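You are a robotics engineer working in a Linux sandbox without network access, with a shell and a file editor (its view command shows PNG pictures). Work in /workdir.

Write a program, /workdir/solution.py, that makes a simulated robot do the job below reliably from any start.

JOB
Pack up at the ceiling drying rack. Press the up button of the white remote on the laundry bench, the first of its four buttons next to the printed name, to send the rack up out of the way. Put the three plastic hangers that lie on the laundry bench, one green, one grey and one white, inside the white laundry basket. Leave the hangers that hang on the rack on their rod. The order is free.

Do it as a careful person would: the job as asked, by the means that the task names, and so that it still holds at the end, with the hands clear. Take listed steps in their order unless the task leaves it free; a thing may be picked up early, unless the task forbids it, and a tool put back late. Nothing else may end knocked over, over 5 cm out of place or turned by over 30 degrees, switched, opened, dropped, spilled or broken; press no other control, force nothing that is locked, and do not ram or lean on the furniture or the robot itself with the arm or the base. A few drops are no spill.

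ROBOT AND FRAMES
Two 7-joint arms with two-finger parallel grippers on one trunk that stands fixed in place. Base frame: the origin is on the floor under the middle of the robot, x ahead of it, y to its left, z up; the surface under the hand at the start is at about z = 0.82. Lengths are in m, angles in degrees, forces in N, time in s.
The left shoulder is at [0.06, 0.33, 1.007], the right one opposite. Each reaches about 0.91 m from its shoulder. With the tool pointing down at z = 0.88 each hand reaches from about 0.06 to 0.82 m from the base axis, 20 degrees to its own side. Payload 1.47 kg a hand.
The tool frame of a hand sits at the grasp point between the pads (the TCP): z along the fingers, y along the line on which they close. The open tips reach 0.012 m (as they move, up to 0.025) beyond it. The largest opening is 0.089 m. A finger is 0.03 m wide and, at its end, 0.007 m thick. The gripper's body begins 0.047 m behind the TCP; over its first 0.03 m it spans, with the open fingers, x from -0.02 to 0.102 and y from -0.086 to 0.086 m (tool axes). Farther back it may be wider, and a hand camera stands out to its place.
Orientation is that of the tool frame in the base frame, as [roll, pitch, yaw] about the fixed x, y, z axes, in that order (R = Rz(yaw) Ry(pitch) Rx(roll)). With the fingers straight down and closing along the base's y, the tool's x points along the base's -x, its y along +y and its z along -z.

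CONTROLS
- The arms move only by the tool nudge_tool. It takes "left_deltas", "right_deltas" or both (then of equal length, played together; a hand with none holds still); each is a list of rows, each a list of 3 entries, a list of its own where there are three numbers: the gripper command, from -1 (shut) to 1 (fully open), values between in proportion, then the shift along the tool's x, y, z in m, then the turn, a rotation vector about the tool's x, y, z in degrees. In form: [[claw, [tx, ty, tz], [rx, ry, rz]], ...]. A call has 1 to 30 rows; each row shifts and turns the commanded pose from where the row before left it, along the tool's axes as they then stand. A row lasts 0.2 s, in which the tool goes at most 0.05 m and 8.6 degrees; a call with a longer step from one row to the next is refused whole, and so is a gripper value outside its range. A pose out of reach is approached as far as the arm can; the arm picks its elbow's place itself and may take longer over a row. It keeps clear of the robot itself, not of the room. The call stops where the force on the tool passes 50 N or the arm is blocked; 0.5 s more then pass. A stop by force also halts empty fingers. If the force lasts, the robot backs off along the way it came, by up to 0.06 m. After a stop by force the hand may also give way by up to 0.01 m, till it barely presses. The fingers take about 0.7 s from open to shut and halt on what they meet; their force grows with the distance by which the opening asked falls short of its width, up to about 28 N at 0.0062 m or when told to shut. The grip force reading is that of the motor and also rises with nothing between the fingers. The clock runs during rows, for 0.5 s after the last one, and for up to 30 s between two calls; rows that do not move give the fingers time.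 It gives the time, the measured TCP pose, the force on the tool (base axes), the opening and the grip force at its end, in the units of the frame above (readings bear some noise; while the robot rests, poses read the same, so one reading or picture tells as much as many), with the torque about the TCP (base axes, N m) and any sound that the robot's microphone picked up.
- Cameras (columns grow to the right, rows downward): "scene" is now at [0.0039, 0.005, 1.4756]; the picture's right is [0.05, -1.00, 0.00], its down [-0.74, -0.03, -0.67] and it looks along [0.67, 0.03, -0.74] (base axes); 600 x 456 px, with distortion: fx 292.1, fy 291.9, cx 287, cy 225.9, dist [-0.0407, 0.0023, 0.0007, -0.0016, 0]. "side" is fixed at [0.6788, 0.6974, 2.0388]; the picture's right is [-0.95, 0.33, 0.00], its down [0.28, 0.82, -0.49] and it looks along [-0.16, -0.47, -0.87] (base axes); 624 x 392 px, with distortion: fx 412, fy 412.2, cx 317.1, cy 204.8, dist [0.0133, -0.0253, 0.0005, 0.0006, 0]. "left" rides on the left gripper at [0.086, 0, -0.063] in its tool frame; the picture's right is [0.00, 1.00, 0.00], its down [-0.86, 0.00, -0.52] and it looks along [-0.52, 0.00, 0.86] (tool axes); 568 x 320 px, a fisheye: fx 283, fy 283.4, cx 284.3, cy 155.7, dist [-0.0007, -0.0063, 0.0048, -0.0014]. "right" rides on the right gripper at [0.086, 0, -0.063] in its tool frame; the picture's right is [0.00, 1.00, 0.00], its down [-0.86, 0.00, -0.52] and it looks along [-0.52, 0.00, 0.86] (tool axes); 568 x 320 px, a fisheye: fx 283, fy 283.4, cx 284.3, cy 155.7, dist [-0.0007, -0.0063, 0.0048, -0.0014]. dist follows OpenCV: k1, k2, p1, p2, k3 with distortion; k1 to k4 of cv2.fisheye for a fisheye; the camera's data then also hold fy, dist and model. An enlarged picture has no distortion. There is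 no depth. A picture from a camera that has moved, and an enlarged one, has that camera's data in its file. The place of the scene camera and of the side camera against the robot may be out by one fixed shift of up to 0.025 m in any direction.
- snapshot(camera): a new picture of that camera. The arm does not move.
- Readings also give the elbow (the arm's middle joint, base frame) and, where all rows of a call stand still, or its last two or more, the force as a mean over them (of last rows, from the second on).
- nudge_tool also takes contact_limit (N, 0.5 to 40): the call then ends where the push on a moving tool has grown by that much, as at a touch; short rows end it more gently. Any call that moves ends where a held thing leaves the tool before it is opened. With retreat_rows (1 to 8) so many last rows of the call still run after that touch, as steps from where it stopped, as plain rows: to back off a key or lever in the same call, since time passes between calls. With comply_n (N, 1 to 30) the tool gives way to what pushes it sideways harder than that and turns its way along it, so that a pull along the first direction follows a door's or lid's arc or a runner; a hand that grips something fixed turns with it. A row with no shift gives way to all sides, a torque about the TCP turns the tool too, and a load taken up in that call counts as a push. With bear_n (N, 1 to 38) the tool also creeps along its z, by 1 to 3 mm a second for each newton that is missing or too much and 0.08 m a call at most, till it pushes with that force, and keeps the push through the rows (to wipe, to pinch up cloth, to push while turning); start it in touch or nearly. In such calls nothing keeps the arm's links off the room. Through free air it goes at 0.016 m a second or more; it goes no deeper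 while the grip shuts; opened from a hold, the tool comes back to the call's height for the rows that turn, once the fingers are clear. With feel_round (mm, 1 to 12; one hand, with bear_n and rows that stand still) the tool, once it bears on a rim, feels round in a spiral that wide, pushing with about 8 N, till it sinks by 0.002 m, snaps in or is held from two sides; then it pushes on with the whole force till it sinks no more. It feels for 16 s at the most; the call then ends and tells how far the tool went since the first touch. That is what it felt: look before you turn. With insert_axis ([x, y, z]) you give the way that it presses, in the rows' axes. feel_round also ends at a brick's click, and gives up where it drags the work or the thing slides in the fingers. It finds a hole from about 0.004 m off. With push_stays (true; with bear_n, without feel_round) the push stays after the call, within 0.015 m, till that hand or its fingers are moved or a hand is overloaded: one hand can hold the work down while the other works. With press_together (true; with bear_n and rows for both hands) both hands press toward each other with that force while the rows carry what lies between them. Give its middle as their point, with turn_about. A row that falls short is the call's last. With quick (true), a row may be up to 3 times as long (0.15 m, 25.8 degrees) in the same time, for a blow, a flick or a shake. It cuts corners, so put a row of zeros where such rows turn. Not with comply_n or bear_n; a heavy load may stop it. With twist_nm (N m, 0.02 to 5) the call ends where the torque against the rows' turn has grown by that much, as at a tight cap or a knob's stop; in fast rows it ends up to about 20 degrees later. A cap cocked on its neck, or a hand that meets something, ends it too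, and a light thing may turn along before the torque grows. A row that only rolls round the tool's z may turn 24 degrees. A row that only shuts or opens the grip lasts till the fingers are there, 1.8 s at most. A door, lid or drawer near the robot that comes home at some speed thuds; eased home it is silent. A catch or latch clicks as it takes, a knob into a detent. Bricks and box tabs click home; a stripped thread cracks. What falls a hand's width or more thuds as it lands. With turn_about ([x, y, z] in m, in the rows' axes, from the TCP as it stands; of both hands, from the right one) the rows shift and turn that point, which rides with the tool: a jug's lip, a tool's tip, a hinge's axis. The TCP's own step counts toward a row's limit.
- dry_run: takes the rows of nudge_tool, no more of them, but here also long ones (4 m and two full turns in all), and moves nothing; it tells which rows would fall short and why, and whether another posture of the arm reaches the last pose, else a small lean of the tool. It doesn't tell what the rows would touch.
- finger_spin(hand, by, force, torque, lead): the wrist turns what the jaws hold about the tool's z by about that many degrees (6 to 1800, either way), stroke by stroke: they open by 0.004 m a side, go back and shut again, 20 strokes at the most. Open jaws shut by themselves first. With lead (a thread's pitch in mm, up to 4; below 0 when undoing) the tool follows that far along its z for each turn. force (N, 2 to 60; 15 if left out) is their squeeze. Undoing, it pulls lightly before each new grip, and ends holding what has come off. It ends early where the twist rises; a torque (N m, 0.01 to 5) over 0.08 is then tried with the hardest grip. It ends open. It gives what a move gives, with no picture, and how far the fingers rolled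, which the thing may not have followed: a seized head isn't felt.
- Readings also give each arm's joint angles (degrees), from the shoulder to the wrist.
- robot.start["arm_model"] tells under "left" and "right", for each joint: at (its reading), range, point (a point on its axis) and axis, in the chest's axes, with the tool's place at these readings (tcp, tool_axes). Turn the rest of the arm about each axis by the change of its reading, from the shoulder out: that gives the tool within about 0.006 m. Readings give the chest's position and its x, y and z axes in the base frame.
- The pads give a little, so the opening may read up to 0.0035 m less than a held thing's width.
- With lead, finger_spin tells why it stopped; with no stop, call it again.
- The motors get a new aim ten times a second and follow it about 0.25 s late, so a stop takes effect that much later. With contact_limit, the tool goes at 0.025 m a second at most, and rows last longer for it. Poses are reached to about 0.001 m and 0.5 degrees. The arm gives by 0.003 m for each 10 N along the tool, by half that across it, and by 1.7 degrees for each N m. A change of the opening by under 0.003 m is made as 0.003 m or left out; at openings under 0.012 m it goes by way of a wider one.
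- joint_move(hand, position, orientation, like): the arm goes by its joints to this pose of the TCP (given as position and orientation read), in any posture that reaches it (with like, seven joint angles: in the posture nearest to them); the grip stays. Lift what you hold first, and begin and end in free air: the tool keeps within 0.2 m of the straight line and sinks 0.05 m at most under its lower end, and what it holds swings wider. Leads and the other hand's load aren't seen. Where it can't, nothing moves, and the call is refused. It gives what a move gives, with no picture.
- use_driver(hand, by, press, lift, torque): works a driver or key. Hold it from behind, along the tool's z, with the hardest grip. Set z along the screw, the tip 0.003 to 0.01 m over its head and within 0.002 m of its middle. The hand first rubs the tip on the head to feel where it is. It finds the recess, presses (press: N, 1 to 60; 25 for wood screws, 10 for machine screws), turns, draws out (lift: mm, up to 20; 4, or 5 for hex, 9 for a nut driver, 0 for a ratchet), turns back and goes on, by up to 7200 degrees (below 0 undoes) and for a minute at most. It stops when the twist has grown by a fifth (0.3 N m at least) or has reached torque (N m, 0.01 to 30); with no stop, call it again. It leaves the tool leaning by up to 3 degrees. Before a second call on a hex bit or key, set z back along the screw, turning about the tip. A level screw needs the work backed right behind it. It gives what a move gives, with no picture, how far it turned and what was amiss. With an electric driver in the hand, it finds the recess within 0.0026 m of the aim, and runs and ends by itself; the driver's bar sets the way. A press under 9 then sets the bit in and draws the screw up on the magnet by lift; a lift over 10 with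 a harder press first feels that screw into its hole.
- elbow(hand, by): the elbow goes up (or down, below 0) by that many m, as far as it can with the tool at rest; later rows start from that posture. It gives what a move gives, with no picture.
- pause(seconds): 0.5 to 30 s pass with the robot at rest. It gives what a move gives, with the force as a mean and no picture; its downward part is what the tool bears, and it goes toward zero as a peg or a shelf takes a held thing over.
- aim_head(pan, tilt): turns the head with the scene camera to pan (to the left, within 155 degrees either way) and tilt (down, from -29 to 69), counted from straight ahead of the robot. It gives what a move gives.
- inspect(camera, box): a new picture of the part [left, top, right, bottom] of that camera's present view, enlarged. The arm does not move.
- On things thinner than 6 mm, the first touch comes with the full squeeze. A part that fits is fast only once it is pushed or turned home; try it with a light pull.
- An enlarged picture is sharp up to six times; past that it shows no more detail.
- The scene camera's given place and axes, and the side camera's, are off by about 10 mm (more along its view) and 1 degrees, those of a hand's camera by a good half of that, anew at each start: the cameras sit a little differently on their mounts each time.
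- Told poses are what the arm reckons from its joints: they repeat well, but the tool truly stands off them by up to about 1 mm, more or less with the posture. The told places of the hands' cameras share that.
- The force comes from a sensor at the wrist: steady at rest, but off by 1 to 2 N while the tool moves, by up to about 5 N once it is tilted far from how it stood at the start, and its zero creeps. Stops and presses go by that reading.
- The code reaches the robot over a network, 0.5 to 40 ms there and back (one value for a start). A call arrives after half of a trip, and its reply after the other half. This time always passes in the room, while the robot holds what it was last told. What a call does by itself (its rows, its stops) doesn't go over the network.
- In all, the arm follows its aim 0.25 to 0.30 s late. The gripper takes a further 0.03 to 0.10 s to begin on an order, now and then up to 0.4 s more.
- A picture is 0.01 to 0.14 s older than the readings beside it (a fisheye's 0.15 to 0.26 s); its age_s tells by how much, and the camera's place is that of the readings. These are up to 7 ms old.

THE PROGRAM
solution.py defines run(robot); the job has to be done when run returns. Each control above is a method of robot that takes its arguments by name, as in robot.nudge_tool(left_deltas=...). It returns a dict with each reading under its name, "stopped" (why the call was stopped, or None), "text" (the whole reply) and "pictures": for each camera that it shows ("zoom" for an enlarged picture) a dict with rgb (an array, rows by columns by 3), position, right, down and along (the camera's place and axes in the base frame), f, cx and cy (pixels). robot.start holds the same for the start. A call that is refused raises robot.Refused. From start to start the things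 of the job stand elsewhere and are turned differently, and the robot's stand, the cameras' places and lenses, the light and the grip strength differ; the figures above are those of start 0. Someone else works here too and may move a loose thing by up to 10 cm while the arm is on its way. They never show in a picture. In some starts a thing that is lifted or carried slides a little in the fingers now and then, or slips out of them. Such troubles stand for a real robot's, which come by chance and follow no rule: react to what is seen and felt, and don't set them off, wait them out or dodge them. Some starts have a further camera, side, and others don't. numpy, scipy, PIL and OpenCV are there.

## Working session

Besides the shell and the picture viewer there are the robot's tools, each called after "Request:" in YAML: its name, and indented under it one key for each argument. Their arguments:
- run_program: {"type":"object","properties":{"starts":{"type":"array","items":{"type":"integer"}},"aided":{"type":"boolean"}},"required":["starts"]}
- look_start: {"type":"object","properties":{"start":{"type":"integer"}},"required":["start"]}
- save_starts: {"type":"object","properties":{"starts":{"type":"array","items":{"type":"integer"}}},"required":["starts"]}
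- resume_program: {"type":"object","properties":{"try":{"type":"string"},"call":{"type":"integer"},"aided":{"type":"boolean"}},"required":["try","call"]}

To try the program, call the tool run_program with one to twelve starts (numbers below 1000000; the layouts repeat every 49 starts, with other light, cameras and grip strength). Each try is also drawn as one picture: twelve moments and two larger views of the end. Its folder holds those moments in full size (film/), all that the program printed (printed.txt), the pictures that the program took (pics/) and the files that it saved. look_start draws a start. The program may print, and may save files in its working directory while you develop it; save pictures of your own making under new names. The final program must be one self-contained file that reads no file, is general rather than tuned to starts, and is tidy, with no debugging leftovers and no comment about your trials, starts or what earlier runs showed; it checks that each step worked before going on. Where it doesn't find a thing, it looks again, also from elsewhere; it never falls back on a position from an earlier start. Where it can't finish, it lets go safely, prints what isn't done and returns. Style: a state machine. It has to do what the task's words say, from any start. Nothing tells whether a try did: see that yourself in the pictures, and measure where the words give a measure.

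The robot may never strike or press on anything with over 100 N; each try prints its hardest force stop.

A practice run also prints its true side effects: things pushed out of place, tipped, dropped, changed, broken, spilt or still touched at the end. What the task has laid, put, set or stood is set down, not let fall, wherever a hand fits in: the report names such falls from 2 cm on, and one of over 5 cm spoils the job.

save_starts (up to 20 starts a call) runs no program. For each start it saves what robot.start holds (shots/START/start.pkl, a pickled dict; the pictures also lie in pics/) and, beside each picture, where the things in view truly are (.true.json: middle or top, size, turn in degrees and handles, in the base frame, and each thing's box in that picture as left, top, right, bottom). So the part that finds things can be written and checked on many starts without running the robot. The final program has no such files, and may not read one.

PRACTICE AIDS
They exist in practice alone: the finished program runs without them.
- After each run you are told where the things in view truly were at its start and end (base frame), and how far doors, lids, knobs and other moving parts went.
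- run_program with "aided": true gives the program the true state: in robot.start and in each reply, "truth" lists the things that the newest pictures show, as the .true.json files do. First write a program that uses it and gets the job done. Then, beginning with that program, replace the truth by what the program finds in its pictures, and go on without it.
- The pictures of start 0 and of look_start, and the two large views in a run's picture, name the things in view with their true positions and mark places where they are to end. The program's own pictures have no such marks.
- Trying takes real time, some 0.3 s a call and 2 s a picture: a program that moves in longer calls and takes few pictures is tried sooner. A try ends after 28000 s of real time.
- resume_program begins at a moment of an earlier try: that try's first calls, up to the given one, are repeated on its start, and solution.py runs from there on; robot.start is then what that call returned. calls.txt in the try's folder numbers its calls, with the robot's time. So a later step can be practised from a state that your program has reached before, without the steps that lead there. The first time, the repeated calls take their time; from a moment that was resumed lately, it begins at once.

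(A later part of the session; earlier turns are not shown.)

Request:
run_program:
  starts: [0,2,7]
  aided: true

```text
start 0: the program ran to its end; ended at 166 s after 81 calls; force stops 0; side effects: none; picture: runs/010_start0/film.png
truly, at the start (base frame, m): plastic hanger middle [0.492, -0.424, 0.823], turned -86.0 degrees; laundry basket middle [0.56, 0.016, 0.955], turned -174.0 degrees; plastic hanger middle [0.721, -0.398, 0.823], turned -86.0 degrees; plastic hanger middle [0.461, 0.436, 0.823], turned -86.0 degrees
truly, at the end (base frame, m): rack up button middle [0.676, 0.329, 0.836], slid to -0.0 (shut 0.0, open 0.002); plastic hanger middle [0.492, -0.424, 0.823], turned -86.0 degrees; laundry basket middle [0.56, 0.016, 0.955], turned -174.0 degrees; plastic hanger middle [0.721, -0.398, 0.823], turned -86.0 degrees; plastic hanger middle [0.405, 0.454, 0.823], turned -81.0 degrees; rack light button middle [0.601, 0.324, 0.836], slid to -0.0 (shut 0.0, open 0.002); rack down button middle [0.626, 0.325, 0.836], slid to -0.0 (shut 0.0, open 0.002); rack stop button middle [0.651, 0.327, 0.836], slid to -0.0 (shut 0.0, open 0.002); drying rack remote middle [0.643, 0.318, 0.827], turned -86.0 degrees
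truly, parts that move: rack up button slides from 0 (shut) to 2 (open) mm: -0 at the start, -0 to -0 on the way, -0 at the end; rack light button slides from 0 (shut) to 2 (open) mm: -0 at the start, -0 to -0 on the way, -0 at the end; rack down button slides from 0 (shut) to 2 (open) mm: -0 at the start, -0 to -0 on the way, -0 at the end; rack stop button slides from 0 (shut) to 2 (open) mm: -0 at the start, -0 to -0 on the way, -0 at the end
 tilt 90 span 0.006
   [34 75.0] heard: thud
shoulder touch 0.9848 gap 0.0 20.4 true [ 0.001 -0.031 -0.162] yaw 179 tilt 90 span 0.006
    79.5 0.0 true [ 0.002 -0.031 -0.202] yaw 180 tilt 90 span 0.006
   move ended left stopped in row 6 (left hand): the force on the tool changed by as much as was asked; the commanded pose now lies on the row's line, as far along as the tool got [0.428 0.286 0.846 0.801 0.004 0.001] [0.429 0.286 0.836 0.803 0.    0.   ] 
neck touch 0.8457 gap 0.0195 27.9 true [ 0.046  0.017 -0.023] yaw -147 tilt 90 span 0.008
    94.6 0.0195 true [ 0.046  0.017 -0.022] yaw -147 tilt 90 span 0.011
    97.2 0.0195 true [ 0.046  0.017 -0.022] yaw -147 tilt 90 span 0.011
    100.7 0.0195 true [ 0.046  0.017 -0.022] yaw -147 tilt 90 span 0.011
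    103.0 0.0195 true [ 0.046  0.017 -0.023] yaw -148 tilt 90 span 0.006
    106.5 0.0195 true [ 0.046  0.017 -0.023] yaw -148 tilt 90 span 0.007
    109.1 0.0192 true [ 0.036  0.019 -0.028] yaw -145 tilt 88 span 0.036
    112.6 0.0192 true [ 0.036  0.019 -0.028] yaw -145 tilt 88 span 0.036
    115.0 0.0192 true [ 0.037  0.019 -0.028] yaw -145 tilt 88 span 0.037
    118.5 0.0192 true [ 0.037  0.019 -0.029] yaw -145 tilt 88 span 0.037
   move ended left stopped in row 7 (left hand): the held thing left the tool; the commanded pose is now the measured one [0.428 0.286 0.9   0.808 0.001 0.001] [0.429 0.286 0.886 0.803 0.    0.   ] 
    120.2 0.0 true [ 0.035  0.031 -0.077] yaw -145 tilt 90 span 0.006
   move ended left stopped in row 7 (left hand): the force on the tool changed by as much as was asked; the commanded pose now lies on the row's line, as far along as the tool got [ 0.371  0.355  0.845  1.428  0.002 -0.   ] [0.371 0.355 0.836 1.431 0.    0.   ] 
inner touch 0.8452 gap 0.0048 26.3 true [-0.    -0.043 -0.023] yaw 180 tilt 90 span 0.006
    137.2 0.0048 true [ 0.    -0.042 -0.022] yaw -180 tilt 90 span 0.007
    141.0 0.0048 true [ 0.    -0.043 -0.022] yaw 180 tilt 90 span 0.007
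    144.5 0.0048 true [ 0.    -0.043 -0.022] yaw 180 tilt 90 span 0.006
   move ended left stopped in row 5 (left hand): the held thing left the tool; the commanded pose is now the measured one [0.371 0.355 0.897 1.428 0.002 0.001] [0.371 0.355 0.885 1.431 0.    0.   ] 
    146.1 0.0 true [-0.001 -0.03  -0.074] yaw -180 tilt 90 span 0.006
   [76 157.3] heard: thud
shoulder touch 0.9861 gap 0.0 19.6 true [-0.    -0.027 -0.163] yaw -180 tilt 90 span 0.006
    161.8 0.0 true [-0.    -0.028 -0.203] yaw -180 tilt 90 span 0.006

start 2: the program ran to its end; ended at 171 s after 79 calls; force stops 0; side effects: none; picture: runs/010_start2/film.png
truly, at the start (base frame, m): rack up button middle [0.698, 0.318, 0.836], slid to -0.0 (shut 0.0, open 0.002); plastic hanger middle [0.428, -0.409, 0.823], turned -93.0 degrees; laundry basket middle [0.555, 0.015, 0.955], turned 176.0 degrees; plastic hanger middle [0.658, -0.409, 0.823], turned -93.0 degrees; plastic hanger middle [0.497, 0.449, 0.823], turned -93.0 degrees
truly, at the end (base frame, m): rack up button middle [0.698, 0.318, 0.836], slid to -0.0 (shut 0.0, open 0.002); plastic hanger middle [0.428, -0.409, 0.823], turned -93.0 degrees; laundry basket middle [0.555, 0.015, 0.955], turned 176.0 degrees; plastic hanger middle [0.658, -0.409, 0.823], turned -93.0 degrees; plastic hanger middle [0.483, 0.45, 0.823], turned -90.0 degrees; rack light button middle [0.623, 0.321, 0.836], slid to -0.0 (shut 0.0, open 0.002); rack down button middle [0.648, 0.32, 0.836], slid to -0.0 (shut 0.0, open 0.002); rack stop button middle [0.673, 0.319, 0.836], slid to -0.0 (shut 0.0, open 0.002); drying rack remote middle [0.664, 0.311, 0.827], turned -93.0 degrees; peg jaw middle [0.668, -0.582, 0.825],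 turned to -0.0 degrees (shut 0.0, open 16.0); clothes peg middle [0.661, -0.588, 0.825], turned -18.0 degrees
truly, parts that move: rack up button slides from 0 (shut) to 2 (open) mm: -0 at the start, -0 to -0 on the way, -0 at the end; rack light button slides from 0 (shut) to 2 (open) mm: -0 at the start, -0 to -0 on the way, -0 at the end; rack down button slides from 0 (shut) to 2 (open) mm: -0 at the start, -0 to -0 on the way, -0 at the end; rack stop button slides from 0 (shut) to 2 (open) mm: -0 at the start, -0 to -0 on the way, -0 at the end; peg jaw turns from 0 (shut) to 16 (open) degrees: -0 at the start, -0 to -0 on the way, -0 at the end
 0.303  0.845  0.7   -0.006  0.004] [0.445 0.303 0.836 0.698 0.    0.   ] 
neck touch 0.8451 gap 0.0196 28.1 true [ 0.046  0.017 -0.023] yaw -147 tilt 90 span 0.007
    63.6 0.0196 true [ 0.047  0.017 -0.022] yaw -147 tilt 90 span 0.009
    67.3 0.0196 true [ 0.046  0.017 -0.023] yaw -148 tilt 91 span 0.010
    70.8 0.0196 true [ 0.047  0.017 -0.022] yaw -148 tilt 91 span 0.011
    74.6 0.0196 true [ 0.047  0.018 -0.022] yaw -147 tilt 90 span 0.009
    78.1 0.0196 true [ 0.047  0.018 -0.022] yaw -147 tilt 90 span 0.009
    82.1 0.0196 true [ 0.047  0.017 -0.023] yaw -147 tilt 90 span 0.010
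    85.6 0.0196 true [ 0.046  0.017 -0.022] yaw -147 tilt 90 span 0.010
    89.6 0.0196 true [ 0.046  0.017 -0.023] yaw -148 tilt 91 span 0.012
    93.1 0.0196 true [ 0.047  0.017 -0.022] yaw -148 tilt 91 span 0.012
    96.8 0.0196 true [ 0.047  0.017 -0.023] yaw -147 tilt 90 span 0.008
    100.4 0.0196 true [ 0.047  0.017 -0.023] yaw -147 tilt 90 span 0.008
    104.3 0.0196 true [ 0.047  0.017 -0.023] yaw -147 tilt 90 span 0.012
   move ended left stopped in row 7 (left hand): the force on the tool changed by as much as was asked; the commanded pose now lies on the row's line, as far along as the tool got [ 0.429  0.36   0.845  1.26  -0.002 -0.001] [0.429 0.359 0.836 1.257 0.    0.   ] 
inner touch 0.8447 gap 0.0048 26.7 true [ 0.001 -0.044 -0.022] yaw -180 tilt 90 span 0.006
    119.2 0.0048 true [ 0.001 -0.043 -0.022] yaw 180 tilt 90 span 0.010
    123.0 0.0048 true [ 0.    -0.044 -0.022] yaw -180 tilt 90 span 0.010
    126.5 0.0048 true [ 0.    -0.044 -0.022] yaw -180 tilt 90 span 0.010
    130.4 0.0048 true [ 0.    -0.043 -0.022] yaw 180 tilt 90 span 0.010
    134.0 0.0048 true [ 0.    -0.043 -0.022] yaw 180 tilt 90 span 0.010
    137.7 0.0048 true [ 0.001 -0.043 -0.022] yaw -180 tilt 90 span 0.008
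    141.3 0.0048 true [ 0.001 -0.043 -0.022] yaw -180 tilt 90 span 0.008
    145.2 0.0048 true [ 0.001 -0.043 -0.022] yaw 180 tilt 90 span 0.010
    148.8 0.0048 true [ 0.001 -0.043 -0.022] yaw 180 tilt 90 span 0.010
   move ended left stopped in row 12 (left hand): the held thing left the tool; the commanded pose is now the measured one [ 0.428  0.359  0.893  1.26  -0.002  0.001] [0.429 0.359 0.885 1.257 0.    0.   ] 
    151.6 0.0 true [ 0.001 -0.032 -0.07 ] yaw -179 tilt 90 span 0.006
   [74 162.5] heard: thud
shoulder touch 0.9854 gap 0.0 20.5 true [-0.001 -0.03  -0.164] yaw -179 tilt 90 span 0.006
    167.0 0.0 true [-0.002 -0.03  -0.202] yaw -178 tilt 90 span 0.006

start 7: the program ran to its end; ended at 290 s after 113 calls; force stops 0; side effects: none; picture: runs/010_start7/film.png
truly, at the start (base frame, m): rack up button middle [0.73, 0.286, 0.836], slid to -0.0 (shut 0.0, open 0.002); plastic hanger middle [0.426, -0.427, 0.823], turned -95.0 degrees; laundry basket middle [0.572, -0.016, 0.955], turned 176.0 degrees; plastic hanger middle [0.656, -0.438, 0.823], turned -95.0 degrees; plastic hanger middle [0.535, 0.426, 0.823], turned -95.0 degrees
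truly, at the end (base frame, m): rack up button middle [0.73, 0.286, 0.836], slid to -0.0 (shut 0.0, open 0.002); plastic hanger middle [0.426, -0.427, 0.823], turned -95.0 degrees; laundry basket middle [0.572, -0.016, 0.955], turned 176.0 degrees; plastic hanger middle [0.656, -0.438, 0.823], turned -95.0 degrees; plastic hanger middle [0.541, 0.427, 0.823], turned -94.0 degrees; rack light button middle [0.655, 0.293, 0.836], slid to -0.0 (shut 0.0, open 0.002); rack down button middle [0.68, 0.29, 0.836], slid to -0.0 (shut 0.0, open 0.002); rack stop button middle [0.705, 0.288, 0.836], slid to -0.0 (shut 0.0, open 0.002); drying rack remote middle [0.695, 0.281, 0.827], turned -95.0 degrees; peg jaw middle [0.658, -0.612, 0.825], turned to -0.0 degrees (shut 0.0, open 16.0); clothes peg middle [0.651, -0.617, 0.825], turned -20.0 degrees
truly, parts that move: rack up button slides from 0 (shut) to 2 (open) mm: -0 at the start, -0 to -0 on the way, -0 at the end; rack light button slides from 0 (shut) to 2 (open) mm: -0 at the start, -0 to -0 on the way, -0 at the end; rack down button slides from 0 (shut) to 2 (open) mm: -0 at the start, -0 to -0 on the way, -0 at the end; peg jaw turns from 0 (shut) to 16 (open) degrees: -0 at the start, -0 to -0 on the way, -0 at the end; rack stop button slides from 0 (shut) to 2 (open) mm: -0 at the start, -0 to -0 on the way, -0 at the end
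07
    174.8 0.0196 true [ 0.047  0.017 -0.022] yaw -147 tilt 90 span 0.007
   move ended left stopped in row 7 (left hand): the force on the tool changed by as much as was asked; the commanded pose now lies on the row's line, as far along as the tool got [0.495 0.429 0.845 1.487 0.002 0.002] [0.495 0.429 0.836 1.484 0.    0.   ] 
inner touch 0.8447 gap 0.0048 26.1 true [ 0.    -0.043 -0.022] yaw -180 tilt 90 span 0.006
    189.8 0.0048 true [ 0.    -0.043 -0.023] yaw 180 tilt 90 span 0.007
    193.8 0.0048 true [ 0.    -0.043 -0.022] yaw -180 tilt 90 span 0.006
    197.3 0.0048 true [ 0.    -0.043 -0.022] yaw -180 tilt 90 span 0.006
    201.1 0.0048 true [ 0.001 -0.043 -0.022] yaw -180 tilt 90 span 0.007
    204.6 0.0048 true [ 0.001 -0.043 -0.022] yaw -180 tilt 90 span 0.007
    208.5 0.0048 true [ 0.001 -0.043 -0.022] yaw 180 tilt 90 span 0.010
    212.0 0.0048 true [ 0.001 -0.043 -0.022] yaw 180 tilt 90 span 0.010
    216.0 0.0048 true [ 0.001 -0.043 -0.022] yaw 180 tilt 90 span 0.008
    219.5 0.0048 true [ 0.001 -0.043 -0.022] yaw 180 tilt 90 span 0.008
    223.3 0.0048 true [-0.    -0.043 -0.022] yaw 180 tilt 90 span 0.010
    226.8 0.0048 true [ 0.    -0.043 -0.022] yaw 180 tilt 90 span 0.010
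    230.6 0.0048 true [ 0.001 -0.043 -0.022] yaw -180 tilt 90 span 0.008
   move ended left stopped in row 7 (left hand): the force on the tool changed by as much as was asked; the commanded pose now lies on the row's line, as far along as the tool got [ 0.519  0.522  0.845  1.77  -0.     0.002] [0.519 0.522 0.836 1.772 0.    0.   ] 
shoulder touch 0.8446 gap 0.014 27.7 true [-0.098 -0.003 -0.023] yaw 164 tilt 90 span 0.006
    245.6 0.014 true [-0.099 -0.002 -0.023] yaw 164 tilt 91 span 0.009
    249.6 0.014 true [-0.098 -0.002 -0.023] yaw 164 tilt 91 span 0.009
    253.1 0.014 true [-0.099 -0.002 -0.023] yaw 164 tilt 91 span 0.009
    257.0 0.014 true [-0.099 -0.002 -0.023] yaw 165 tilt 90 span 0.010
    260.6 0.014 true [-0.099 -0.002 -0.022] yaw 164 tilt 90 span 0.010
    264.3 0.014 true [-0.099 -0.003 -0.023] yaw 164 tilt 90 span 0.009
    267.8 0.014 true [-0.099 -0.002 -0.023] yaw 164 tilt 90 span 0.010
    271.8 0.014 true [-0.099 -0.002 -0.022] yaw 165 tilt 90 span 0.009
    275.3 0.014 true [-0.099 -0.002 -0.023] yaw 165 tilt 90 span 0.009
    279.3 0.014 true [-0.099 -0.002 -0.023] yaw 165 tilt 90 span 0.009
    282.8 0.014 true [-0.099 -0.002 -0.023] yaw 165 tilt 90 span 0.009
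    286.5 0.014 true [-0.098 -0.002 -0.022] yaw 165 tilt 90 span 0.010
```

```bash
cd /workdir; for r in runs/01[012]*; do echo $r; grep -v "force on the tool" $r/printed.txt | cut -c1-120; done
```

```text
runs/010_start0
   calib left [-5.51  -1.779 -6.547] 0.8719850984780639
   calib right [-1.184 -1.742 -3.325] 0.8240719614550712
   basket [0.561 0.016 1.09  0.114] 0.590756162791519 err [ 0.599 -0.101] 0.5
   scene [ 0.014  0.008 -0.02   0.002] 0.6948723087769396
inner touch 0.8453 gap 0.0048 26.4 true [-0.001 -0.043 -0.023] yaw 180 tilt 90 span 0.006
    31.5 0.0048 true [-0.    -0.044 -0.023] yaw 180 tilt 90 span 0.010
    34.1 0.0048 true [ 0.    -0.043 -0.023] yaw -180 tilt 90 span 0.009
    37.6 0.0048 true [-0.    -0.043 -0.023] yaw -180 tilt 90 span 0.009
    39.9 0.0048 true [-0.    -0.043 -0.022] yaw 180 tilt 90 span 0.009
    43.5 0.0048 true [-0.    -0.043 -0.023] yaw 180 tilt 90 span 0.009
    46.0 0.0048 true [-0.001 -0.043 -0.023] yaw 180 tilt 90 span 0.009
    49.5 0.0048 true [-0.    -0.043 -0.023] yaw 180 tilt 90 span 0.009
    51.9 0.0048 true [ 0.    -0.043 -0.023] yaw 180 tilt 90 span 0.008
    55.4 0.0048 true [ 0.    -0.044 -0.023] yaw 180 tilt 90 span 0.008
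    58.0 0.0048 true [-0.    -0.044 -0.023] yaw -180 tilt 90 span 0.009
    61.5 0.0048 true [-0.    -0.043 -0.023] yaw -180 tilt 90 span 0.009
   move ended left stopped in row 9 (left hand): the held thing left the tool; the commanded pose is now the measured on
    64.0 0.0 true [-0.    -0.034 -0.062] yaw 180 tilt 90 span 0.006
   [34 75.0] heard: thud
shoulder touch 0.9848 gap 0.0 20.4 true [ 0.001 -0.031 -0.162] yaw 179 tilt 90 span 0.006
    79.5 0.0 true [ 0.002 -0.031 -0.202] yaw 180 tilt 90 span 0.006
neck touch 0.8457 gap 0.0195 27.9 true [ 0.046  0.017 -0.023] yaw -147 tilt 90 span 0.008
    94.6 0.0195 true [ 0.046  0.017 -0.022] yaw -147 tilt 90 span 0.011
    97.2 0.0195 true [ 0.046  0.017 -0.022] yaw -147 tilt 90 span 0.011
    100.7 0.0195 true [ 0.046  0.017 -0.022] yaw -147 tilt 90 span 0.011
    103.0 0.0195 true [ 0.046  0.017 -0.023] yaw -148 tilt 90 span 0.006
    106.5 0.0195 true [ 0.046  0.017 -0.023] yaw -148 tilt 90 span 0.007
    109.1 0.0192 true [ 0.036  0.019 -0.028] yaw -145 tilt 88 span 0.036
    112.6 0.0192 true [ 0.036  0.019 -0.028] yaw -145 tilt 88 span 0.036
    115.0 0.0192 true [ 0.037  0.019 -0.028] yaw -145 tilt 88 span 0.037
    118.5 0.0192 true [ 0.037  0.019 -0.029] yaw -145 tilt 88 span 0.037
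   move ended left stopped in row 7 (left hand): the held thing left the tool; the commanded pose is now the measured on
    120.2 0.0 true [ 0.035  0.031 -0.077] yaw -145 tilt 90 span 0.006
inner touch 0.8452 gap 0.0048 26.3 true [-0.    -0.043 -0.023] yaw 180 tilt 90 span 0.006
    137.2 0.0048 true [ 0.    -0.042 -0.022] yaw -180 tilt 90 span 0.007
    141.0 0.0048 true [ 0.    -0.043 -0.022] yaw 180 tilt 90 span 0.007
    144.5 0.0048 true [ 0.    -0.043 -0.022] yaw 180 tilt 90 span 0.006
   move ended left stopped in row 5 (left hand): the held thing left the tool; the commanded pose is now the measured on
    146.1 0.0 true [-0.001 -0.03  -0.074] yaw -180 tilt 90 span 0.006
   [76 157.3] heard: thud
shoulder touch 0.9861 gap 0.0 19.6 true [-0.    -0.027 -0.163] yaw -180 tilt 90 span 0.006
    161.8 0.0 true [-0.    -0.028 -0.203] yaw -180 tilt 90 span 0.006
runs/010_start2
   calib left [-2.182 -4.488 -8.826] 0.7946713958961671
   calib right [-6.035  2.872  5.567] 0.882134958417858
   basket [ 0.557  0.014  1.09  -0.058] 0.5177288374087954 err [ 2.205 -1.259] 0.7
   scene [ 0.01  -0.022 -0.022 -0.005] 0.621334900612372
inner touch 0.8449 gap 0.0048 26.0 true [ 0.001 -0.043 -0.022] yaw -180 tilt 90 span 0.006
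    31.6 0.0048 true [ 0.    -0.043 -0.022] yaw -180 tilt 90 span 0.011
   move ended left stopped in row 5 (left hand): the held thing left the tool; the commanded pose is now the measured on
    32.9 0.0 true [ 0.001 -0.033 -0.081] yaw 180 tilt 90 span 0.006
   [24 44.0] heard: thud
shoulder touch 0.9843 gap 0.0 23.0 true [ 0.    -0.031 -0.162] yaw -179 tilt 90 span 0.006
    48.5 0.0 true [-0.    -0.03  -0.202] yaw -179 tilt 90 span 0.006
neck touch 0.8451 gap 0.0196 28.1 true [ 0.046  0.017 -0.023] yaw -147 tilt 90 span 0.007
    63.6 0.0196 true [ 0.047  0.017 -0.022] yaw -147 tilt 90 span 0.009
    67.3 0.0196 true [ 0.046  0.017 -0.023] yaw -148 tilt 91 span 0.010
    70.8 0.0196 true [ 0.047  0.017 -0.022] yaw -148 tilt 91 span 0.011
    74.6 0.0196 true [ 0.047  0.018 -0.022] yaw -147 tilt 90 span 0.009
    78.1 0.0196 true [ 0.047  0.018 -0.022] yaw -147 tilt 90 span 0.009
    82.1 0.0196 true [ 0.047  0.017 -0.023] yaw -147 tilt 90 span 0.010
    85.6 0.0196 true [ 0.046  0.017 -0.022] yaw -147 tilt 90 span 0.010
    89.6 0.0196 true [ 0.046  0.017 -0.023] yaw -148 tilt 91 span 0.012
    93.1 0.0196 true [ 0.047  0.017 -0.022] yaw -148 tilt 91 span 0.012
    96.8 0.0196 true [ 0.047  0.017 -0.023] yaw -147 tilt 90 span 0.008
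    100.4 0.0196 true [ 0.047  0.017 -0.023] yaw -147 tilt 90 span 0.008
    104.3 0.0196 true [ 0.047  0.017 -0.023] yaw -147 tilt 90 span 0.012
inner touch 0.8447 gap 0.0048 26.7 true [ 0.001 -0.044 -0.022] yaw -180 tilt 90 span 0.006
    119.2 0.0048 true [ 0.001 -0.043 -0.022] yaw 180 tilt 90 span 0.010
    123.0 0.0048 true [ 0.    -0.044 -0.022] yaw -180 tilt 90 span 0.010
    126.5 0.0048 true [ 0.    -0.044 -0.022] yaw -180 tilt 90 span 0.010
    130.4 0.0048 true [ 0.    -0.043 -0.022] yaw 180 tilt 90 span 0.010
    134.0 0.0048 true [ 0.    -0.043 -0.022] yaw 180 tilt 90 span 0.010
    137.7 0.0048 true [ 0.001 -0.043 -0.022] yaw -180 tilt 90 span 0.008
    141.3 0.0048 true [ 0.001 -0.043 -0.022] yaw -180 tilt 90 span 0.008
    145.2 0.0048 true [ 0.001 -0.043 -0.022] yaw 180 tilt 90 span 0.010
    148.8 0.0048 true [ 0.001 -0.043 -0.022] yaw 180 tilt 90 span 0.010
   move ended left stopped in row 12 (left hand): the held thing left the tool; the commanded pose is now the measured o
    151.6 0.0 true [ 0.001 -0.032 -0.07 ] yaw -179 tilt 90 span 0.006
   [74 162.5] heard: thud
shoulder touch 0.9854 gap 0.0 20.5 true [-0.001 -0.03  -0.164] yaw -179 tilt 90 span 0.006
    167.0 0.0 true [-0.002 -0.03  -0.202] yaw -178 tilt 90 span 0.006
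runs/010_start7
   calib left [ 3.231 -2.752  3.833] 0.8601101872054687
   calib right [-2.383  1.505 -3.538] 0.7997904035110514
   basket [ 0.571 -0.014  1.09  -0.075] 0.5451147664801785 err [-0.854  1.979] -0.3
   scene [-0.012 -0.018 -0.011 -0.011] 0.7563928549890131
inner touch 0.8447 gap 0.0048 26.5 true [ 0.001 -0.043 -0.022] yaw 180 tilt 90 span 0.006
    31.5 0.0048 true [ 0.001 -0.044 -0.022] yaw 180 tilt 90 span 0.007
    35.3 0.0048 true [ 0.001 -0.043 -0.022] yaw 180 tilt 90 span 0.009
    38.8 0.0048 true [ 0.001 -0.043 -0.023] yaw 180 tilt 90 span 0.009
    42.8 0.0048 true [ 0.001 -0.043 -0.022] yaw -180 tilt 90 span 0.010
    46.3 0.0048 true [ 0.001 -0.044 -0.022] yaw -180 tilt 90 span 0.010
    50.0 0.0048 true [ 0.    -0.043 -0.022] yaw 180 tilt 90 span 0.008
    53.5 0.0048 true [ 0.    -0.043 -0.022] yaw 180 tilt 90 span 0.009
    57.5 0.0048 true [ 0.001 -0.043 -0.022] yaw 180 tilt 90 span 0.010
    61.0 0.0048 true [ 0.001 -0.044 -0.022] yaw 180 tilt 90 span 0.010
    64.8 0.0048 true [ 0.001 -0.043 -0.022] yaw 180 tilt 90 span 0.007
    68.3 0.0048 true [ 0.001 -0.043 -0.022] yaw 180 tilt 90 span 0.007
    72.0 0.0048 true [ 0.001 -0.043 -0.022] yaw 180 tilt 90 span 0.010
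shoulder touch 0.8449 gap 0.014 27.8 true [ 0.1   -0.002 -0.022] yaw -165 tilt 90 span 0.007
    87.0 0.014 true [ 0.101 -0.002 -0.022] yaw -165 tilt 90 span 0.011
    91.0 0.014 true [ 0.1   -0.002 -0.022] yaw -165 tilt 90 span 0.010
    94.5 0.014 true [ 0.1   -0.002 -0.021] yaw -165 tilt 90 span 0.010
    98.3 0.014 true [ 0.1   -0.002 -0.022] yaw -165 tilt 90 span 0.010
    101.8 0.014 true [ 0.1   -0.002 -0.022] yaw -165 tilt 90 span 0.010
    105.7 0.014 true [ 0.101 -0.002 -0.021] yaw -165 tilt 90 span 0.010
    109.2 0.014 true [ 0.1   -0.002 -0.022] yaw -165 tilt 89 span 0.010
    113.2 0.014 true [ 0.1   -0.003 -0.022] yaw -165 tilt 90 span 0.008
    116.7 0.014 true [ 0.1   -0.002 -0.021] yaw -165 tilt 90 span 0.009
    120.5 0.014 true [ 0.1   -0.002 -0.022] yaw -165 tilt 90 span 0.008
    124.0 0.014 true [ 0.1   -0.002 -0.022] yaw -165 tilt 90 span 0.008
    127.9 0.014 true [ 0.1   -0.002 -0.022] yaw -165 tilt 89 span 0.008
neck touch 0.8453 gap 0.0196 27.9 true [ 0.047  0.018 -0.022] yaw -147 tilt 90 span 0.007
    142.5 0.0196 true [ 0.046  0.018 -0.022] yaw -147 tilt 90 span 0.011
    144.8 0.0196 true [ 0.047  0.017 -0.022] yaw -147 tilt 90 span 0.009
    148.3 0.0196 true [ 0.047  0.017 -0.022] yaw -147 tilt 90 span 0.009
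    150.9 0.0196 true [ 0.047  0.017 -0.022] yaw -147 tilt 90 span 0.008
    154.4 0.0196 true [ 0.047  0.017 -0.022] yaw -147 tilt 90 span 0.009
    156.8 0.0196 true [ 0.046  0.017 -0.022] yaw -147 tilt 90 span 0.008
    160.3 0.0196 true [ 0.046  0.017 -0.022] yaw -147 tilt 90 span 0.008
    162.9 0.0196 true [ 0.047  0.018 -0.022] yaw -147 tilt 90 span 0.007
    166.4 0.0196 true [ 0.047  0.018 -0.022] yaw -147 tilt 90 span 0.007
    168.7 0.0196 true [ 0.047  0.017 -0.022] yaw -147 tilt 90 span 0.007
    172.2 0.0196 true [ 0.047  0.017 -0.022] yaw -147 tilt 90 span 0.007
    174.8 0.0196 true [ 0.047  0.017 -0.022] yaw -147 tilt 90 span 0.007
inner touch 0.8447 gap 0.0048 26.1 true [ 0.    -0.043 -0.022] yaw -180 tilt 90 span 0.006
    189.8 0.0048 true [ 0.    -0.043 -0.023] yaw 180 tilt 90 span 0.007
    193.8 0.0048 true [ 0.    -0.043 -0.022] yaw -180 tilt 90 span 0.006
    197.3 0.0048 true [ 0.    -0.043 -0.022] yaw -180 tilt 90 span 0.006
    201.1 0.0048 true [ 0.001 -0.043 -0.022] yaw -180 tilt 90 span 0.007
    204.6 0.0048 true [ 0.001 -0.043 -0.022] yaw -180 tilt 90 span 0.007
    208.5 0.0048 true [ 0.001 -0.043 -0.022] yaw 180 tilt 90 span 0.010
    212.0 0.0048 true [ 0.001 -0.043 -0.022] yaw 180 tilt 90 span 0.010
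    216.0 0.0048 true [ 0.001 -0.043 -0.022] yaw 180 tilt 90 span 0.008
    219.5 0.0048 true [ 0.001 -0.043 -0.022] yaw 180 tilt 90 span 0.008
    223.3 0.0048 true [-0.    -0.043 -0.022] yaw 180 tilt 90 span 0.010
    226.8 0.0048 true [ 0.    -0.043 -0.022] yaw 180 tilt 90 span 0.010
    230.6 0.0048 true [ 0.001 -0.043 -0.022] yaw -180 tilt 90 span 0.008
shoulder touch 0.8446 gap 0.014 27.7 true [-0.098 -0.003 -0.023] yaw 164 tilt 90 span 0.006
    245.6 0.014 true [-0.099 -0.002 -0.023] yaw 164 tilt 91 span 0.009
    249.6 0.014 true [-0.098 -0.002 -0.023] yaw 164 tilt 91 span 0.009
    253.1 0.014 true [-0.099 -0.002 -0.023] yaw 164 tilt 91 span 0.009
    257.0 0.014 true [-0.099 -0.002 -0.023] yaw 165 tilt 90 span 0.010
    260.6 0.014 true [-0.099 -0.002 -0.022] yaw 164 tilt 90 span 0.010
    264.3 0.014 true [-0.099 -0.003 -0.023] yaw 164 tilt 90 span 0.009
    267.8 0.014 true [-0.099 -0.002 -0.023] yaw 164 tilt 90 span 0.010
    271.8 0.014 true [-0.099 -0.002 -0.022] yaw 165 tilt 90 span 0.009
    275.3 0.014 true [-0.099 -0.002 -0.023] yaw 165 tilt 90 span 0.009
    279.3 0.014 true [-0.099 -0.002 -0.023] yaw 165 tilt 90 span 0.009
    282.8 0.014 true [-0.099 -0.002 -0.023] yaw 165 tilt 90 span 0.009
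    286.5 0.014 true [-0.098 -0.002 -0.022] yaw 165 tilt 90 span 0.010
```

```bash
cd /workdir; grep -B3 -A1 "shoulder touch 0.98" runs/010_start2/printed.txt | cut -c1-330; sed -n 20,27p runs/010_start2/calls.txt | cut -c1-200; python - <<'EOF'
import json
print(open('/workdir/runs/010_start2/calls.txt').read()[:300])
EOF
```

```text
   move ended left stopped in row 5 (left hand): the held thing left the tool; the commanded pose is now the measured one [0.454 0.451 0.904 1.525 0.002 0.002] [0.455 0.451 0.885 1.518 0.    0.   ] 
    32.9 0.0 true [ 0.001 -0.033 -0.081] yaw 180 tilt 90 span 0.006
   [24 44.0] heard: thud
shoulder touch 0.9843 gap 0.0 23.0 true [ 0.    -0.031 -0.162] yaw -179 tilt 90 span 0.006
    48.5 0.0 true [-0.    -0.03  -0.202] yaw -179 tilt 90 span 0.006
--
   move ended left stopped in row 12 (left hand): the held thing left the tool; the commanded pose is now the measured one [ 0.428  0.359  0.893  1.26  -0.002  0.001] [0.429 0.359 0.885 1.257 0.    0.   ] 
    151.6 0.0 true [ 0.001 -0.032 -0.07 ] yaw -179 tilt 90 span 0.006
   [74 162.5] heard: thud
shoulder touch 0.9854 gap 0.0 20.5 true [-0.001 -0.03  -0.164] yaw -179 tilt 90 span 0.006
    167.0 0.0 true [-0.002 -0.03  -0.202] yaw -178 tilt 90 span 0.006
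20 37.2 s snapshot
21 38.9 s nudge_tool
22 41.3 s nudge_tool
23 42.2 s nudge_tool
24 44.0 s nudge_tool
25 44.9 s nudge_tool
26 48.5 s pause
27 49.4 s nudge_tool
1 1.1 s aim_head
2 1.1 s snapshot
3 1.2 s snapshot
4 9.0 s nudge_tool
5 11.2 s nudge_tool
6 17.7 s nudge_tool
7 19.9 s nudge_tool
8 19.9 s snapshot
9 20.1 s snapshot
10 22.7 s nudge_tool
11 24.6 s nudge_tool
12 25.5 s nudge_tool
13 27.1 s nudge_tool
14 28.0 s nudge_tool
15 31.6 s pause
16 32.9 s nud
```

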